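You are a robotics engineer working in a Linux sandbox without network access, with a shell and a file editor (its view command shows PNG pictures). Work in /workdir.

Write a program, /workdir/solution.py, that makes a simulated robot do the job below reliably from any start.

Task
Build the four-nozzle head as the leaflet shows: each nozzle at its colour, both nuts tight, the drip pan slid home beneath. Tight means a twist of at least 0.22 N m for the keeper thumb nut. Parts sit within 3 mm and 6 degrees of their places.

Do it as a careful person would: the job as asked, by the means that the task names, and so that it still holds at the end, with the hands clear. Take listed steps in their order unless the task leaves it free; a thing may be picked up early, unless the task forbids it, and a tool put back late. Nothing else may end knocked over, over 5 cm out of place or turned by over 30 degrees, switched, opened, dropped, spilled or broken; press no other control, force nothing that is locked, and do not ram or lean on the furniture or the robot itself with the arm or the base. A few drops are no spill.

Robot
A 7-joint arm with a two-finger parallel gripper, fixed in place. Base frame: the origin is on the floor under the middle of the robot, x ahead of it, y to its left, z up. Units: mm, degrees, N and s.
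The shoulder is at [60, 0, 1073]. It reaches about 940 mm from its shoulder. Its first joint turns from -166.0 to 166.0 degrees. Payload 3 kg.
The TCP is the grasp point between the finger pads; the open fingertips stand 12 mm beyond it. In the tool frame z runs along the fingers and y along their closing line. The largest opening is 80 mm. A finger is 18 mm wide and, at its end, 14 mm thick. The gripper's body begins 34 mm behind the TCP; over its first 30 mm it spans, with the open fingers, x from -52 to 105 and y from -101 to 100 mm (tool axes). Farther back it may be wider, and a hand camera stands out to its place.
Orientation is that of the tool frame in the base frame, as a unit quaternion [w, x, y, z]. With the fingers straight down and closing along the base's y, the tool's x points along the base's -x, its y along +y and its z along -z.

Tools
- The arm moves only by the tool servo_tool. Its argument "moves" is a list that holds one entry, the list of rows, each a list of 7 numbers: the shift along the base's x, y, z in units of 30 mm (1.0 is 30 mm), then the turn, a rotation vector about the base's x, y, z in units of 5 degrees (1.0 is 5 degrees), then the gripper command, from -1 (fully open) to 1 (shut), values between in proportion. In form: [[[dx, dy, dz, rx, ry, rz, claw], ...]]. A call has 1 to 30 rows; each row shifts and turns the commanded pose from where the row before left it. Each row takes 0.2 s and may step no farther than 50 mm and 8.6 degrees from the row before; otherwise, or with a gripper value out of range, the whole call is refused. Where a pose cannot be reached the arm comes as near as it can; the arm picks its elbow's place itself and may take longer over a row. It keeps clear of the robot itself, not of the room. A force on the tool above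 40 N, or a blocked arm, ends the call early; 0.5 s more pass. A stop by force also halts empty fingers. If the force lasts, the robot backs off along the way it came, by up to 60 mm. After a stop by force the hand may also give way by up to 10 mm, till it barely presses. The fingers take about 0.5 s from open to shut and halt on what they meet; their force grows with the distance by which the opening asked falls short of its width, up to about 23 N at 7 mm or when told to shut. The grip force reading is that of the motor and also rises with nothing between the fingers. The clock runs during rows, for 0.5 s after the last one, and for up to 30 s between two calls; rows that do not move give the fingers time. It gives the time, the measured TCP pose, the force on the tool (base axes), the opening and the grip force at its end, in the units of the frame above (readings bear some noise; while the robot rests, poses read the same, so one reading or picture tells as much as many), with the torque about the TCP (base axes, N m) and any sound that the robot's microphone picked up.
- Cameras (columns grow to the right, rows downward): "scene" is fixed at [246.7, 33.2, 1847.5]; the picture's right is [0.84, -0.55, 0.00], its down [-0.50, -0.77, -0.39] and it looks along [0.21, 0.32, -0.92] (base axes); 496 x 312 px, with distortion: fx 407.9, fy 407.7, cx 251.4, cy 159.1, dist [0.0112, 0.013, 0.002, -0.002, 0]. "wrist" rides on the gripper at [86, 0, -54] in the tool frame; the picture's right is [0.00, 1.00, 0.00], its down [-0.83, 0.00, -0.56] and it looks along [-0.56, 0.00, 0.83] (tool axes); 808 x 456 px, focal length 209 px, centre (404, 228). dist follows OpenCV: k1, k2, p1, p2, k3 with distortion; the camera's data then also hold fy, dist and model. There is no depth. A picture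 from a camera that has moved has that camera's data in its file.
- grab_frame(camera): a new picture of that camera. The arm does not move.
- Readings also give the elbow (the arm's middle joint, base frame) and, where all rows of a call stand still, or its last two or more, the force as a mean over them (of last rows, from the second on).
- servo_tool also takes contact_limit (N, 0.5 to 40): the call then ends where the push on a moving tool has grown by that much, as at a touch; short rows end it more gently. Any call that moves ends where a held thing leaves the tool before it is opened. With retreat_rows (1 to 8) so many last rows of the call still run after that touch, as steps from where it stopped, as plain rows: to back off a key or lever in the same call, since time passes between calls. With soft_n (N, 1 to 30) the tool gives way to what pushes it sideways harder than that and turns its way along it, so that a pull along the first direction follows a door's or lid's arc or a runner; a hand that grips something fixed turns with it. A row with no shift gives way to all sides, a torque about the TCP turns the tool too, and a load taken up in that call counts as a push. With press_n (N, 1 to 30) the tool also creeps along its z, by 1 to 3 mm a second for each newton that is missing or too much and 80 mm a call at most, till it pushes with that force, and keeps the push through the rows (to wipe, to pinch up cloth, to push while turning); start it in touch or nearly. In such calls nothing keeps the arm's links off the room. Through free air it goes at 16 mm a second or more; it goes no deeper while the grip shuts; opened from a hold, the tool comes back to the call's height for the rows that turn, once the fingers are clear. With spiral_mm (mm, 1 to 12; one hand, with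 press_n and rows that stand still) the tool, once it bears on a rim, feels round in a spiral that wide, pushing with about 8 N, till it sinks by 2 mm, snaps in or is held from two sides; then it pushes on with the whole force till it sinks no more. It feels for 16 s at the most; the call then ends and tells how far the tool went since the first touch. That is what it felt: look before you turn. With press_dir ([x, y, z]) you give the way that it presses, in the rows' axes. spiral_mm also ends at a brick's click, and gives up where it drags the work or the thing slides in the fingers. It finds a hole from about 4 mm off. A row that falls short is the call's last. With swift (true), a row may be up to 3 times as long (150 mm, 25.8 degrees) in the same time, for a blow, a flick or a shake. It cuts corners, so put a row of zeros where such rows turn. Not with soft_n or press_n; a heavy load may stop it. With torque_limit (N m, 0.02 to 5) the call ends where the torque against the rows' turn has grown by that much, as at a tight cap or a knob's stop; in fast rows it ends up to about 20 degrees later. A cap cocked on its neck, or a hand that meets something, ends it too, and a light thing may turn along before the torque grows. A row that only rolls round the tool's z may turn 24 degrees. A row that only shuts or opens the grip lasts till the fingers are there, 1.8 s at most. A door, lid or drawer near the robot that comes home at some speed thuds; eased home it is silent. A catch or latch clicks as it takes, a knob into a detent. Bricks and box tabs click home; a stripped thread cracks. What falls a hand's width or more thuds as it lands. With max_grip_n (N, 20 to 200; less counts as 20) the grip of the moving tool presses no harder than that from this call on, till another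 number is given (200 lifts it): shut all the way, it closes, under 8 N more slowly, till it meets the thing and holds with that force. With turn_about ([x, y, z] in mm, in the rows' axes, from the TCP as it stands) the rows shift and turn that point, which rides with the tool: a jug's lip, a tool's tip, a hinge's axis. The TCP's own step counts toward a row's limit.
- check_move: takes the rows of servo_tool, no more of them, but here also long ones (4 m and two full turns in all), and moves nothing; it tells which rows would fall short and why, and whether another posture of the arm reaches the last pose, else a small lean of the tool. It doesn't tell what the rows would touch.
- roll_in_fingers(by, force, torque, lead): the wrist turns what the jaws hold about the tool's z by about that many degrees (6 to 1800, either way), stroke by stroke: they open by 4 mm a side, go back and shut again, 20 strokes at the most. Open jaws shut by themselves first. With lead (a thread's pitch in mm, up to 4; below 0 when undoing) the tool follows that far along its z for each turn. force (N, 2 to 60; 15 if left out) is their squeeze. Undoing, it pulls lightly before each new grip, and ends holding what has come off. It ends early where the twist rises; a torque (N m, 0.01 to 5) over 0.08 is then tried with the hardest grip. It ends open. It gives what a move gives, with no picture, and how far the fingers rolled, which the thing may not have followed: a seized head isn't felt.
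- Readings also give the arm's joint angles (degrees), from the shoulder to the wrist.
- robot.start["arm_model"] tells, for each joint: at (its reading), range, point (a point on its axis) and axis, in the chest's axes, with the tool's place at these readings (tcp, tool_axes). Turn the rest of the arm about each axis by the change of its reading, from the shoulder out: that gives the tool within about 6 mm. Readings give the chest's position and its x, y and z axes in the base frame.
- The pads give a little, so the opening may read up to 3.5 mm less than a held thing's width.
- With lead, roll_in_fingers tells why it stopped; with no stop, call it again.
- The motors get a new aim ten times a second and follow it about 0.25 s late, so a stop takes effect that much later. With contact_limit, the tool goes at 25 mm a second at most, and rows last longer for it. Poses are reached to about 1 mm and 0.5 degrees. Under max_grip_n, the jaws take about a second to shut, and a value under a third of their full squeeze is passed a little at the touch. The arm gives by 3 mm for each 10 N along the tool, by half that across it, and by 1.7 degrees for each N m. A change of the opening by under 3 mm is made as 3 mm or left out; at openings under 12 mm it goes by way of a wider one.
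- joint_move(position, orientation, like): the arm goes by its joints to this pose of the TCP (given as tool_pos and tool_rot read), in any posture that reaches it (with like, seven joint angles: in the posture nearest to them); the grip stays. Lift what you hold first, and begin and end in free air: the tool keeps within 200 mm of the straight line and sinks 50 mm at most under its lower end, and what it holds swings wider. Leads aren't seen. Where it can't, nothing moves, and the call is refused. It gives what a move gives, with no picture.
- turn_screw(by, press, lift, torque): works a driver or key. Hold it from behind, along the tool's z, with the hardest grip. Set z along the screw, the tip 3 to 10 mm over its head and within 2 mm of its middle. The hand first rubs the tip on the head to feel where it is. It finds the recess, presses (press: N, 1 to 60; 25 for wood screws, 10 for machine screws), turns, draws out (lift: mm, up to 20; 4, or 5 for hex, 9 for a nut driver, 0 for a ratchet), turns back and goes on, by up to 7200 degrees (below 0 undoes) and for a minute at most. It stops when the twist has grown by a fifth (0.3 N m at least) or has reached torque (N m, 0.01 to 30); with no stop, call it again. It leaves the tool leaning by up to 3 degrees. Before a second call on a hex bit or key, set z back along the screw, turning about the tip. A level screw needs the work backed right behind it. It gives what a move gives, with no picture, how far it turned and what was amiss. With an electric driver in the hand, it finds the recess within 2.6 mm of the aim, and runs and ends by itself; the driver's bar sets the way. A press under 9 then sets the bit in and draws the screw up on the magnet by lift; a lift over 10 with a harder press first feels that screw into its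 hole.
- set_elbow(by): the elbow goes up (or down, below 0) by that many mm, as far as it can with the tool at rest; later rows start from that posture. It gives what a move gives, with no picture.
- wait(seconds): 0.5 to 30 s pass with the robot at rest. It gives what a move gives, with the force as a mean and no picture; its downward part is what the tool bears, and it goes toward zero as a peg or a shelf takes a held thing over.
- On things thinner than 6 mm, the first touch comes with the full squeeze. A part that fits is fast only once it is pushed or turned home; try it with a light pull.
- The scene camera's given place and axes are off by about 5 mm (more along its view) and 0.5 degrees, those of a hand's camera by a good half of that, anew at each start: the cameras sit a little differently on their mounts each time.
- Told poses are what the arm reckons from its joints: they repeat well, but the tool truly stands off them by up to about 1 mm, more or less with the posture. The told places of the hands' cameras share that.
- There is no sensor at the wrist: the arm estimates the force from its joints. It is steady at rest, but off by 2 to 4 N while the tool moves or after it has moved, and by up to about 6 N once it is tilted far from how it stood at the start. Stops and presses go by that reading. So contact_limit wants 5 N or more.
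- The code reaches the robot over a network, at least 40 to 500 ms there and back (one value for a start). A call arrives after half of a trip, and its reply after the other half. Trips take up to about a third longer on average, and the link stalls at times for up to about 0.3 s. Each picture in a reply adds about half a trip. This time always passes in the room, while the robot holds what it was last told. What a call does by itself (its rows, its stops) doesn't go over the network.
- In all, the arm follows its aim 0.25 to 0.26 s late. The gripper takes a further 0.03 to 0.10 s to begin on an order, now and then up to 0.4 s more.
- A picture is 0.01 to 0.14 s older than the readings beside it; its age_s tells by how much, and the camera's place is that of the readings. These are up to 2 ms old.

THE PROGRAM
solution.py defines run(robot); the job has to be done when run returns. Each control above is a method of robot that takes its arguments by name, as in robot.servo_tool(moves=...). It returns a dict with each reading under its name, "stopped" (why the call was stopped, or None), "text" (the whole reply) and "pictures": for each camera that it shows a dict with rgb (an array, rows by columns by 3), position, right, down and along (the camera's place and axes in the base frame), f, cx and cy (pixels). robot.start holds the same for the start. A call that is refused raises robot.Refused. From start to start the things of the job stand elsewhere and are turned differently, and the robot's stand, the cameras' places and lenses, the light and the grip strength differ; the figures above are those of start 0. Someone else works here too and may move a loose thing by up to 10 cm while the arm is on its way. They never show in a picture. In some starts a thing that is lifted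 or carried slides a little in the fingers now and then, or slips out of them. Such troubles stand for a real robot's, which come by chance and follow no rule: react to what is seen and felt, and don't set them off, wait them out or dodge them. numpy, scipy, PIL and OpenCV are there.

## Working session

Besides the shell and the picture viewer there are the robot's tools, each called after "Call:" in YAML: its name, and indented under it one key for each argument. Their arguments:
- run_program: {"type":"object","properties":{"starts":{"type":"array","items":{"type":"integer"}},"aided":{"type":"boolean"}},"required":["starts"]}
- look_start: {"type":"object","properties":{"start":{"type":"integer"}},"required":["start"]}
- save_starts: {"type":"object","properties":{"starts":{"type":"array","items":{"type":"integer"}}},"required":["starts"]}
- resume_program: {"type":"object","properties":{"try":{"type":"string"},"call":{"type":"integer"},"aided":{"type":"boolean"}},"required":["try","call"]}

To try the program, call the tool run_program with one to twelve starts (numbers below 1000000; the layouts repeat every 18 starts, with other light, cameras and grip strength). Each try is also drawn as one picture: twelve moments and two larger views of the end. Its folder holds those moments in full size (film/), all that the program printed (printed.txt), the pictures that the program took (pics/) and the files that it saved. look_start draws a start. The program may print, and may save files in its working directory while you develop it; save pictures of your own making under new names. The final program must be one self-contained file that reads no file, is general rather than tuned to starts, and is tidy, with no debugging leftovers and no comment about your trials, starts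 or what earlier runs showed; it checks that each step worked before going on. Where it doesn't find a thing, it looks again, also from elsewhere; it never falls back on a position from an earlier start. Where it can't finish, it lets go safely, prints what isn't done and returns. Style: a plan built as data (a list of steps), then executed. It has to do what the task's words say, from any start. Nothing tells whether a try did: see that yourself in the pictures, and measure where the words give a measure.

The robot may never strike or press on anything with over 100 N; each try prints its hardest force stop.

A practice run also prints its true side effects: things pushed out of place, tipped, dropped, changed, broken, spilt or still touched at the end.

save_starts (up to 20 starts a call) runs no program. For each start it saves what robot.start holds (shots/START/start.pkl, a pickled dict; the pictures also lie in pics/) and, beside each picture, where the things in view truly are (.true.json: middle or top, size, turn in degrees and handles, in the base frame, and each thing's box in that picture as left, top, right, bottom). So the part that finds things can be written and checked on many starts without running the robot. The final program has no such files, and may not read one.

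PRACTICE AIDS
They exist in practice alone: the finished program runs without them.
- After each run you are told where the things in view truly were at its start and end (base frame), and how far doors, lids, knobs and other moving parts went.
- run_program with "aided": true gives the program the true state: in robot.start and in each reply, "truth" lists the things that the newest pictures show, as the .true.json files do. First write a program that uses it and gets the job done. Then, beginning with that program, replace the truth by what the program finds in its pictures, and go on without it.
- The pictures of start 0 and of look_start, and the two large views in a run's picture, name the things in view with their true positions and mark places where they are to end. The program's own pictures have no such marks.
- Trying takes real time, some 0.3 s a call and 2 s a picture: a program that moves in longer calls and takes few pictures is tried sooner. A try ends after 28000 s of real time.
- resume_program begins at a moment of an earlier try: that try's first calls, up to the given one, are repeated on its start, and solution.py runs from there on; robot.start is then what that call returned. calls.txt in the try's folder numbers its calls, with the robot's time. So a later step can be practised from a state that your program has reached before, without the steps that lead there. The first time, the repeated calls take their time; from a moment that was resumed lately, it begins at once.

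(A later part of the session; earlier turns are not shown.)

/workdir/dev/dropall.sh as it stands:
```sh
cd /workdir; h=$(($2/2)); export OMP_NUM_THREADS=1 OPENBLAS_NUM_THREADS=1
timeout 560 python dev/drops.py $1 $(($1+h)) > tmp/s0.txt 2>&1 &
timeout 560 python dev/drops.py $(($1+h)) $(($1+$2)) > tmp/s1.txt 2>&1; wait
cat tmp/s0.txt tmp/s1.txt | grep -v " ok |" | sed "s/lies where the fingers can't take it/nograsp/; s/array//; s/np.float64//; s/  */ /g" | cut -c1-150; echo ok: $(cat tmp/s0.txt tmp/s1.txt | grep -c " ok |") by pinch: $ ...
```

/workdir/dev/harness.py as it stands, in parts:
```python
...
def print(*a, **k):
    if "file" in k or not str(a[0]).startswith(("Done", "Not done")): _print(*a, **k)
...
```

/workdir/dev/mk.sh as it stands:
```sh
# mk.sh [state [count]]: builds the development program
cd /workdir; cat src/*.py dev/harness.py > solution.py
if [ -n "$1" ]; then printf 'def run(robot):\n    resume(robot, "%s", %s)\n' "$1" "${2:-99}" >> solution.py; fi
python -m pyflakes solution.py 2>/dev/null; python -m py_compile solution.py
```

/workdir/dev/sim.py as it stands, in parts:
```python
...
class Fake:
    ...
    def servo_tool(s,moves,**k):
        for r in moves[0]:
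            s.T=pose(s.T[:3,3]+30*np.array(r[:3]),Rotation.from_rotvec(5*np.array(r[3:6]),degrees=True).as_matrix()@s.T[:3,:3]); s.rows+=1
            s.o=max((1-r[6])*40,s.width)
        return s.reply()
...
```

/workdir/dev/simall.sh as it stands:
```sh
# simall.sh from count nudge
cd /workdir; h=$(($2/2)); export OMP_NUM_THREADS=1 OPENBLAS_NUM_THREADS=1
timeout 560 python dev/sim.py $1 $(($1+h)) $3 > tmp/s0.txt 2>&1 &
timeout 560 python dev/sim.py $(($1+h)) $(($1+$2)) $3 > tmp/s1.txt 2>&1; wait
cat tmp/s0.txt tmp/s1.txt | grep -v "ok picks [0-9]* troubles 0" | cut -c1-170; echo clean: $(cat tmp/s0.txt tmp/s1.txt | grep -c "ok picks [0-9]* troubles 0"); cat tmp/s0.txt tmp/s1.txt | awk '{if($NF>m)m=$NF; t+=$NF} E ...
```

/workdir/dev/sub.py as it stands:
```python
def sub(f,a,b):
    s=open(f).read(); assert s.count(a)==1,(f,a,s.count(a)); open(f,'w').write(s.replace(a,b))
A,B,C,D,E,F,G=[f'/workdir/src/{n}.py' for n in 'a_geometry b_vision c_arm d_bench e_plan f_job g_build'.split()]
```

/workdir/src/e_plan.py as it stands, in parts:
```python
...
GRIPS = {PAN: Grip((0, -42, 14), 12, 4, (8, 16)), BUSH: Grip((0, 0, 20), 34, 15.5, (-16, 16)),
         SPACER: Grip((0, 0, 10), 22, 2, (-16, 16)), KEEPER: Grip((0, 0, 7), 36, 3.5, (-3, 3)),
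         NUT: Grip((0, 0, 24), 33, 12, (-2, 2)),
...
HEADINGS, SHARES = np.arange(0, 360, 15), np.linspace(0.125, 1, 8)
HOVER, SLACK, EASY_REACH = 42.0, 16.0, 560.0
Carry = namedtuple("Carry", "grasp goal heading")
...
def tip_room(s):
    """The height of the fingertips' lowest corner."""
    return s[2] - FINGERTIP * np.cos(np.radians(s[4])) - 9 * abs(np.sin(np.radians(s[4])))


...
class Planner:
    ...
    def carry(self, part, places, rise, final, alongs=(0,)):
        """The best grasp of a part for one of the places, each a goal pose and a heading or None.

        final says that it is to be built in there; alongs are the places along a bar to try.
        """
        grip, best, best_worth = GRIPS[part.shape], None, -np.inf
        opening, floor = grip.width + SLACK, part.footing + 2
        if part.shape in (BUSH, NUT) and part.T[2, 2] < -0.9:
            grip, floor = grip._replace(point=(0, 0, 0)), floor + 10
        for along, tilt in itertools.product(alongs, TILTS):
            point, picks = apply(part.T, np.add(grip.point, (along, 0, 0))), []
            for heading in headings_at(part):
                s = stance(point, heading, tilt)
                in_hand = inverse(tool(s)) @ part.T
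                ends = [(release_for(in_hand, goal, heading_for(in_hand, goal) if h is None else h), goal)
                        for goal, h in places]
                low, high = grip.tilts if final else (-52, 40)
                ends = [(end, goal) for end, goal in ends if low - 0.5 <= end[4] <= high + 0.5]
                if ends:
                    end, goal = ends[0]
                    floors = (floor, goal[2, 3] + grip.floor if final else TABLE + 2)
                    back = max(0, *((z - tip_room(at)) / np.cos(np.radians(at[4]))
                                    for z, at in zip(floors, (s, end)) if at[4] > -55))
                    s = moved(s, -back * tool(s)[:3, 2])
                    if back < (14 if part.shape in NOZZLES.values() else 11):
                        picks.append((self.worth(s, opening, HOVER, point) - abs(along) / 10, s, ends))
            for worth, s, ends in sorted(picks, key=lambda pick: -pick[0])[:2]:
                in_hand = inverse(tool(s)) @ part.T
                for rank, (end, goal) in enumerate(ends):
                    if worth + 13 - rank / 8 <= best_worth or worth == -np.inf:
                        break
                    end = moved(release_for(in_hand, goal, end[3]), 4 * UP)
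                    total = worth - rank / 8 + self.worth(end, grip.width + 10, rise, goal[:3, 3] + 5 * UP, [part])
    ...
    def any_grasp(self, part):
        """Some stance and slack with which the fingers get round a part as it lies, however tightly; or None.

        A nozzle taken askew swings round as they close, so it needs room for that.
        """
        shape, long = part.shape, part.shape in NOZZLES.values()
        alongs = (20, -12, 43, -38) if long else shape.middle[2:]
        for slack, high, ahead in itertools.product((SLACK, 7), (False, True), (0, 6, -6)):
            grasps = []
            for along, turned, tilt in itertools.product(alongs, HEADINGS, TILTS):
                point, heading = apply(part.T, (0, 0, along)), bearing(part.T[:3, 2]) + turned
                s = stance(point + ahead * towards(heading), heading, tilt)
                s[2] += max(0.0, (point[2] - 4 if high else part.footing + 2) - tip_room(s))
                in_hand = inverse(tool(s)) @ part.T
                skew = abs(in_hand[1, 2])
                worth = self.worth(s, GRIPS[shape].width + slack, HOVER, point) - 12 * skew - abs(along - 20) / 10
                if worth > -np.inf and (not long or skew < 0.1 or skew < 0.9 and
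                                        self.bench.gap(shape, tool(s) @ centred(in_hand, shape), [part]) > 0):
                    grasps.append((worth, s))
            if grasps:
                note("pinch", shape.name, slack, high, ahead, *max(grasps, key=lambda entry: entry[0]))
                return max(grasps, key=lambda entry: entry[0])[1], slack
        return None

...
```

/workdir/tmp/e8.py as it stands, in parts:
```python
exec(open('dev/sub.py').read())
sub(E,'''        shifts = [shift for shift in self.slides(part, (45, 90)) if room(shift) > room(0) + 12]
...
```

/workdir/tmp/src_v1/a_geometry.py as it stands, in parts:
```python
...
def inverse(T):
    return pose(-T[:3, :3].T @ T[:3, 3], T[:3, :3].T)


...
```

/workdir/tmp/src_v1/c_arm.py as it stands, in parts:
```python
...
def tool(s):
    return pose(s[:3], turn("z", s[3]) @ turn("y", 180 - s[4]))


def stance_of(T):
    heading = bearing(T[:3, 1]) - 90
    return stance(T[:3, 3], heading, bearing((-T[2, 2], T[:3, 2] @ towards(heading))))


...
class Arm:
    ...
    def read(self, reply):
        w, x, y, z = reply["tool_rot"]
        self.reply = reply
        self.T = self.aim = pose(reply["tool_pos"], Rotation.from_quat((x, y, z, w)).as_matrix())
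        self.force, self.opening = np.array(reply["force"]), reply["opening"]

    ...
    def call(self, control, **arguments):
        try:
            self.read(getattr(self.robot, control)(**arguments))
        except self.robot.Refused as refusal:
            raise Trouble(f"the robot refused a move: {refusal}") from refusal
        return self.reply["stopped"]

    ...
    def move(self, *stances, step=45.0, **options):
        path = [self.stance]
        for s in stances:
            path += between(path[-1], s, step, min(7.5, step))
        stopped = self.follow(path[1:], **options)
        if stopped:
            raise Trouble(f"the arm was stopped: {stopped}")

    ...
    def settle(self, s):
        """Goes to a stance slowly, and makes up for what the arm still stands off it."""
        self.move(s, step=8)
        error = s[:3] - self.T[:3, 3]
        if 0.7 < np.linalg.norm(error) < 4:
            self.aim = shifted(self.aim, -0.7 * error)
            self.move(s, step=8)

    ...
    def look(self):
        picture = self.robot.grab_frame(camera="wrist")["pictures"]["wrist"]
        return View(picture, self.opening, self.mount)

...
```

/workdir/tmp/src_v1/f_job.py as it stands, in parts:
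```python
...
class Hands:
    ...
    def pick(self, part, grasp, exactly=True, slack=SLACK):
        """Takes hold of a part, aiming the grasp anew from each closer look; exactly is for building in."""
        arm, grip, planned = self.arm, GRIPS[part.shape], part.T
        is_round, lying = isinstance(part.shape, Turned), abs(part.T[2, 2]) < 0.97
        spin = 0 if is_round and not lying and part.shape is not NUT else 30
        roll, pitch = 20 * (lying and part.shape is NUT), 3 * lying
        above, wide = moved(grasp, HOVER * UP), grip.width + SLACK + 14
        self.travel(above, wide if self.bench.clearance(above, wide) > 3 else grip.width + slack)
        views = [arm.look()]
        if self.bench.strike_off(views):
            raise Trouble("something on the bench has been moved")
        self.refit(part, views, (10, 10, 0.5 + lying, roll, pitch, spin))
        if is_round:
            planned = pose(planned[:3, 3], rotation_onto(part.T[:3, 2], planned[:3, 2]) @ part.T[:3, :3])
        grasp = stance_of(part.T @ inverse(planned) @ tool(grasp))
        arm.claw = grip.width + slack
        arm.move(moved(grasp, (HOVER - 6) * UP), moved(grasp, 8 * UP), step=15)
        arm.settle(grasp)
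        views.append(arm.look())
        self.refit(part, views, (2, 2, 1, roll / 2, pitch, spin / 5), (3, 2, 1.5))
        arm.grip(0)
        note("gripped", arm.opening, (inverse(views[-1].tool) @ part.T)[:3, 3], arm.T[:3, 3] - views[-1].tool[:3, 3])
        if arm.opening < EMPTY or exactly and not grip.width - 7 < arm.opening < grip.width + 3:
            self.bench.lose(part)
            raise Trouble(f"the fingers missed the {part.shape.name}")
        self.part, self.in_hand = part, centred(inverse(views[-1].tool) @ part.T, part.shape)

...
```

View /workdir/runs/036_start2011/film.png

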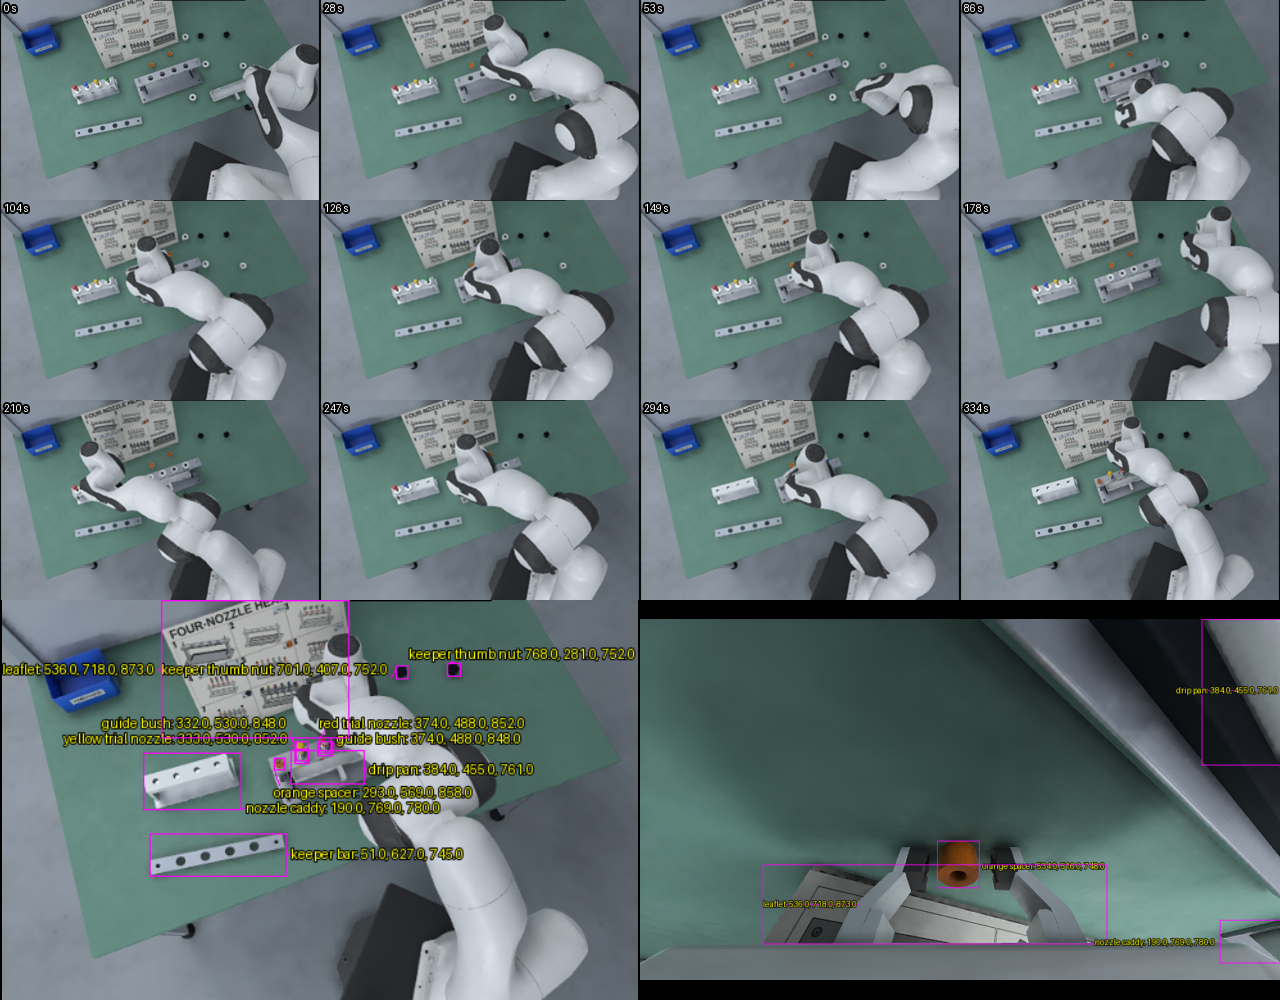

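```bash
cd /workdir; cat > solution.py <<'EOF'
def run(robot):
    r = robot.start
    print(r["tool_pos"], r["force"], r["wrist_torque"], r["joint angles"])
    for i in range(13):
        r = robot.servo_tool(moves=[[[0,0,-1/30,0,0,0,1-38/40],[0,0,0,0,0,0,1-38/40],[0,0,0,0,0,0,1-38/40]]])
        print(i+1, r["tool_pos"], r["force"], r["wrist_torque"], r["stopped"])
EOF
```

```text
(no output)
```

Call:
resume_program:
  try: "034_start2011"
  call: 227

```text
start 2011: the program ran to its end; ended at 348 s after 13 calls; force stops 0; side effects: none; picture: runs/037_start2011/film.png
truly, at the start (base frame, mm): drip pan middle [477.0, 129.0, 751.0], turned -45.0 degrees; guide bush middle [627.0, 139.0, 752.0], turned -179.0 degrees; yellow trial nozzle middle [206.0, 750.0, 812.0], turned -49.0 degrees; guide bush middle [555.0, 321.0, 752.0], turned -166.0 degrees; red trial nozzle middle [140.0, 825.0, 812.0], turned -49.0 degrees; guide bush middle [357.0, 312.0, 752.0], turned -43.0 degrees; green trial nozzle middle [239.0, 713.0, 812.0], turned -49.0 degrees; guide bush middle [659.0, 480.0, 752.0], turned 153.0 degrees; blue trial nozzle middle [173.0, 788.0, 812.0], turned -49.0 degrees; keeper bar middle [51.0, 627.0, 745.0], turned 126.0 degrees; orange spacer middle [436.0, 575.0, 748.0], turned -143.0 degrees; orange spacer middle [534.0, 516.0, 748.0], turned 137.0 degrees; keeper thumb nut middle [701.0, 407.0, 752.0], turned -142.0 degrees; keeper thumb nut middle [768.0, 281.0, 752.0], turned 95.0 degrees
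truly, at the end (base frame, mm): drip pan middle [384.0, 455.0, 761.0], turned -45.0 degrees; yellow trial nozzle middle [333.0, 530.0, 852.0], turned -68.0 degrees; guide bush middle [374.0, 488.0, 848.0], turned 115.0 degrees; red trial nozzle middle [374.0, 488.0, 852.0], turned -73.0 degrees; guide bush middle [332.0, 530.0, 848.0], turned -44.0 degrees; keeper bar middle [51.0, 627.0, 745.0], turned 126.0 degrees; orange spacer middle [293.0, 569.0, 858.0], turned 24.0 degrees; orange spacer middle [534.0, 516.0, 748.0], turned 137.0 degrees; keeper thumb nut middle [701.0, 407.0, 752.0], turned -142.0 degrees; keeper thumb nut middle [768.0, 281.0, 752.0], turned 95.0 degrees; leaflet middle [536.0, 718.0, 873.0], turned -43.0 degrees; nozzle caddy middle [190.0, 769.0, 780.0], turned -49.0 degrees
[535.3, 516.0, 760.9] [0.6, -0.7, -1.3] [0.26, 0.3, 0.1] [58.6, 52.9, -13.3, 86.7, 15.9, 42.2, -38.3]
1 [535.4, 516.4, 760.4] [0.8, -0.6, -0.9] [0.25, 0.34, 0.11] None
2 [535.1, 516.2, 759.5] [0.9, -0.7, -0.7] [0.27, 0.32, 0.07] None
3 [535.3, 516.3, 758.5] [1.3, -0.4, -0.4] [0.24, 0.35, 0.07] None
4 [535.4, 516.4, 757.4] [1.3, 0.1, -0.4] [0.14, 0.3, 0.1] None
5 [535.0, 516.4, 756.6] [1.1, 0.1, -0.7] [0.15, 0.22, 0.12] None
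6 [535.1, 516.5, 755.3] [1.4, -0.1, -0.9] [0.2, 0.27, 0.14] None
7 [535.2, 516.4, 754.3] [0.8, -0.5, 0.1] [0.28, 0.25, 0.13] None
8 [535.2, 516.5, 754.0] [0.8, -0.4, 1.9] [0.25, 0.22, 0.12] None
9 [535.3, 516.5, 754.0] [-0.4, -1.7, 4.6] [0.23, 0.18, 0.1] None
10 [535.3, 516.5, 754.0] [-1.3, -2.6, 6.7] [0.24, 0.19, 0.1] None
11 [535.3, 516.5, 754.0] [-2.1, -3.4, 8.6] [0.25, 0.2, 0.1] None
12 [535.3, 516.5, 754.0] [-2.8, -4.1, 10.6] [0.23, 0.21, 0.1] None
13 [535.3, 516.5, 754.0] [-3.5, -4.9, 12.5] [0.22, 0.23, 0.11] None
```

```bash
cd /workdir; sed -n 215,300p runs/034_start2008/calls.txt | sed 's/servo_tool/m/; s/grab_frame/PIC/' | tr '\n' ';'; echo; ls runs/034_start2008/pics | grep png | tr '\n' ' ' | sed 's/_wrist.png//g'; grep -c grab_frame runs/034_start2008/calls.txt; grep -l "keeper bar is not seen" runs/*/printed.txt; grep -B14 -A22 "TROUBLE the keeper bar is not seen" runs/029*/log.txt | cut -d- -f2- | cut -c1-170 | head -60
```

```text
215 327.6 s m;216 331.0 s m;217 331.3 s PIC;218 332.7 s m;219 333.6 s m;220 335.8 s m;221 336.8 s m;222 337.7 s m;223 338.7 s m;224 339.8 s m;225 341.2 s m;226 341.4 s PIC;227 348.0 s m;228 348.3 s PIC;229 349.9 s m;230 350.8 s m;231 351.1 s PIC;232 352.9 s m;233 354.0 s m;234 358.6 s m;235 358.8 s PIC;236 360.3 s m;237 361.3 s m;238 364.1 s m;239 365.1 s m;240 366.2 s m;241 367.2 s m;242 368.6 s m;243 368.8 s PIC;244 373.8 s m;245 374.1 s PIC;246 376.8 s m;247 377.0 s PIC;248 378.2 s m;249 379.2 s m;250 380.6 s m;251 383.1 s m;252 383.4 s PIC;253 386.2 s m;254 386.6 s PIC;255 390.9 s m;256 391.2 s PIC;257 392.7 s m;258 393.7 s m;259 394.6 s m;260 394.9 s PIC;261 396.2 s m;262 397.4 s m;263 398.8 s m;264 399.0 s PIC;265 400.6 s m;266 401.5 s m;267 404.5 s m;268 405.4 s m;269 406.4 s m;270 407.3 s m;271 408.5 s m;272 409.9 s m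;273 410.1 s PIC;274 415.1 s m;275 415.3 s PIC;276 418.1 s m;277 418.3 s PIC;278 422.6 s m;279 422.9 s PIC;280 424.5 s m;281 425.6 s m;282 425.8 s PIC;283 427.7 s m;284 428.8 s m;285 433.6 s m;286 433.9 s PIC;287 435.2 s m;288 436.1 s m;289 437.1 s m;290 438.1 s m;291 489.5 s roll_in_fingers;292 543.1 s roll_in_fingers;293 597.4 s roll_in_fingers;294 610.4 s roll_in_fingers;295 611.3 s m;296 612.7 s m;297 614.1 s m;298 614.4 s PIC;299 619.6 s m;300 619.8 s PIC;
000_scene.png 000 001_scene.png 004 007 009 013 016 018 021 023 026 029 033 040 057 060 063 068 079 081 086 091 101 104 107 112 122 124 129 134 144 146 149 154 164 166 170 174 182 184 188 193 203 205 209 214 224 226 229 234 242 245 248 252 262 264 267 272 280 282 284 290 292 294 298 303 312 314 316 319 322 326 341 343 346 350 365 76
runs/034_start2008/printed.txt
```

```bash
cd /workdir; cat > dev/picsof.py <<'EOF'
# picsof.py run call... : a montage of the pictures taken by these calls
import sys,glob,cv2,numpy as np
run=sys.argv[1]; calls=[int(l.split()[0]) for l in open(f'/workdir/runs/{run}/calls.txt') if 'grab_frame' in l]
pics=[p for p in sorted(glob.glob(f'/workdir/runs/{run}/pics/*.png')) if '/000_' not in p]
assert len(calls)==len(pics),(len(calls),len(pics))
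ims=[]
for c in map(int,sys.argv[2:]):
    im=cv2.resize(cv2.imread(pics[calls.index(c)]),(808,456)); cv2.putText(im,str(c),(8,24),0,0.8,(0,255,255),2); ims.append(im)
if len(ims)%2: ims.append(ims[0]*0)
cv2.imwrite('/workdir/tmp/m.png',np.vstack([np.hstack(ims[i:i+2]) for i in range(0,len(ims),2)]))
EOF
python dev/picsof.py 034_start2008 235 243 245 273
```

```text
(no output)
```

View /workdir/tmp/m.png

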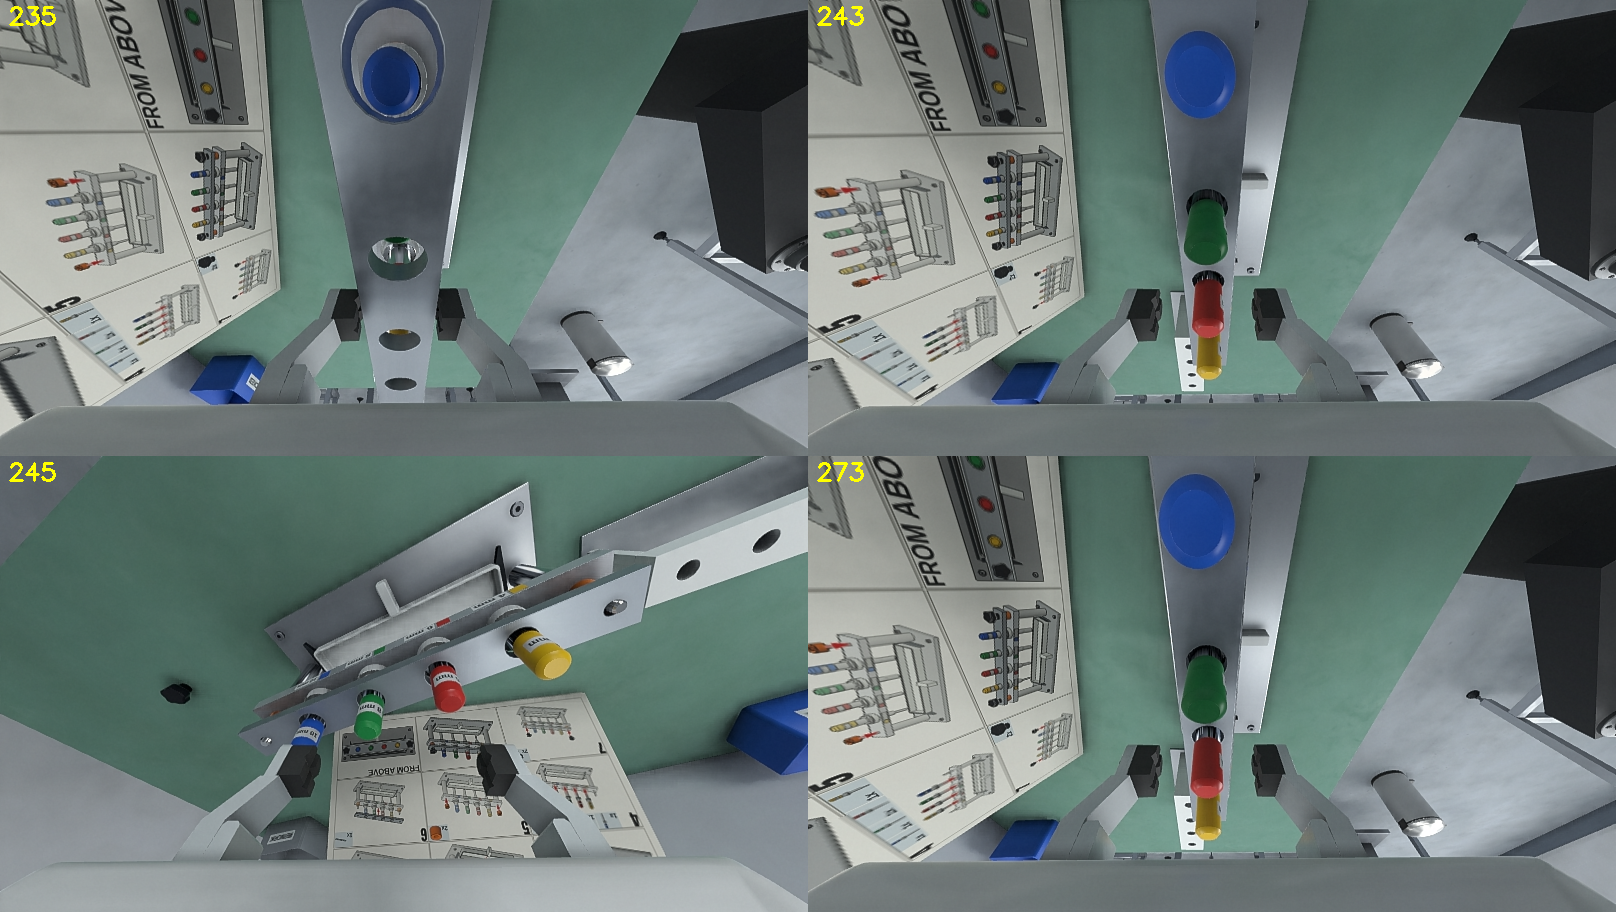

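```bash
cd /workdir; python - <<'EOF'
exec(open('dev/sub.py').read())
sub(E,"HOVER, SLACK, EASY_REACH = 42.0, 16.0, 560.0","HOVER, SLACK, TIP_ROOM, EASY_REACH = 42.0, 16.0, 3.0, 560.0")
sub(E,"SPACER: Grip((0, 0, 10), 22, 2, (-16, 16))","SPACER: Grip((0, 0, 10), 22, 3, (-16, 16))")
sub(E,"grip.width + SLACK, part.footing + 2\n","grip.width + SLACK, part.footing + TIP_ROOM\n")
sub(E,"grip.floor if final else TABLE + 2)","grip.floor if final else TABLE + TIP_ROOM)")
sub(E,"(14 if part.shape in NOZZLES.values() else 11)","(15 if part.shape in NOZZLES.values() else 12)")
sub(E,"point[2] - 4 if high else part.footing + 2)","point[2] - 4 if high else part.footing + TIP_ROOM)")
sub(F,"        grasp = stance_of(part.T @ inverse(planned) @ tool(grasp))\n","        grasp = stance_of(part.T @ inverse(planned) @ tool(grasp))\n        grasp[2] += max(0.0, part.footing + TIP_ROOM - tip_room(grasp))\n")
sub(C,"        self.move(s, step=8)\n        error","        self.move(s, step=3)\n        error")
sub(C,"            self.move(s, step=8)\n\n    def reckon","            self.move(s, step=3)\n\n    def reckon")
EOF
grep -n "TABLE + 1 - tip_room\|footing + 4" src/*.py; sh dev/simall.sh -16 16 0
```

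```text
src/e_plan.py:240:                start[2] += part.footing + 4 - tip_room(start)
src/f_job.py:220:        s[2] += max(0.0, TABLE + 1 - tip_room(s))
clean: 16
cpu max 24 mean 17.3125
```

```bash
cd /workdir; sh dev/dropall.sh 0 120
```

```text
10 FAIL the yellow nozzle nograsp | yellow nozzle lean 96 r 1021 near - picks 0 cpu 8
11 FAIL the red nozzle nograsp | red nozzle lean 96 r 873 near ('caddy', 10, ([ 9., -60., 16.])) picks 0 cpu 16
14 FAIL the red nozzle nograsp | red nozzle lean 96 r 639 near ('frame', 1, ([-205., 48., 16.])) picks 0 cpu 112
29 FAIL the blue nozzle nograsp | blue nozzle lean 96 r 564 near ('caddy', 1, ([-112., -54., 16.])) picks 1 cpu 201
62 FAIL the red nozzle nograsp | red nozzle lean 96 r 908 near ('caddy', 12, ([ 54., -93., 16.])) picks 0 cpu 15
67 FAIL the thumb nut nograsp | thumb nut lean 180 r 835 near ('leaflet', 2, ([-43., -19., 12.])) picks 0 cpu 14
113 FAIL the green nozzle nograsp | green nozzle lean 96 r 683 near ('frame', 1, ([-176., 30., 17.])) picks 0 cpu 109
ok: 92 by pinch: 24
n 99 cpu max 201 mean 8.89899
```

```bash
cd /workdir; sh dev/mk.sh; tail -3 solution.py | cut -c1-100
```

```text
    note("STEP", step.title); checkpoint(H, holes, steps)
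    global ATTEMPTS; ATTEMPTS = 3
    H.persist(H.carry_out, step); _print("Done:", step.title)
```

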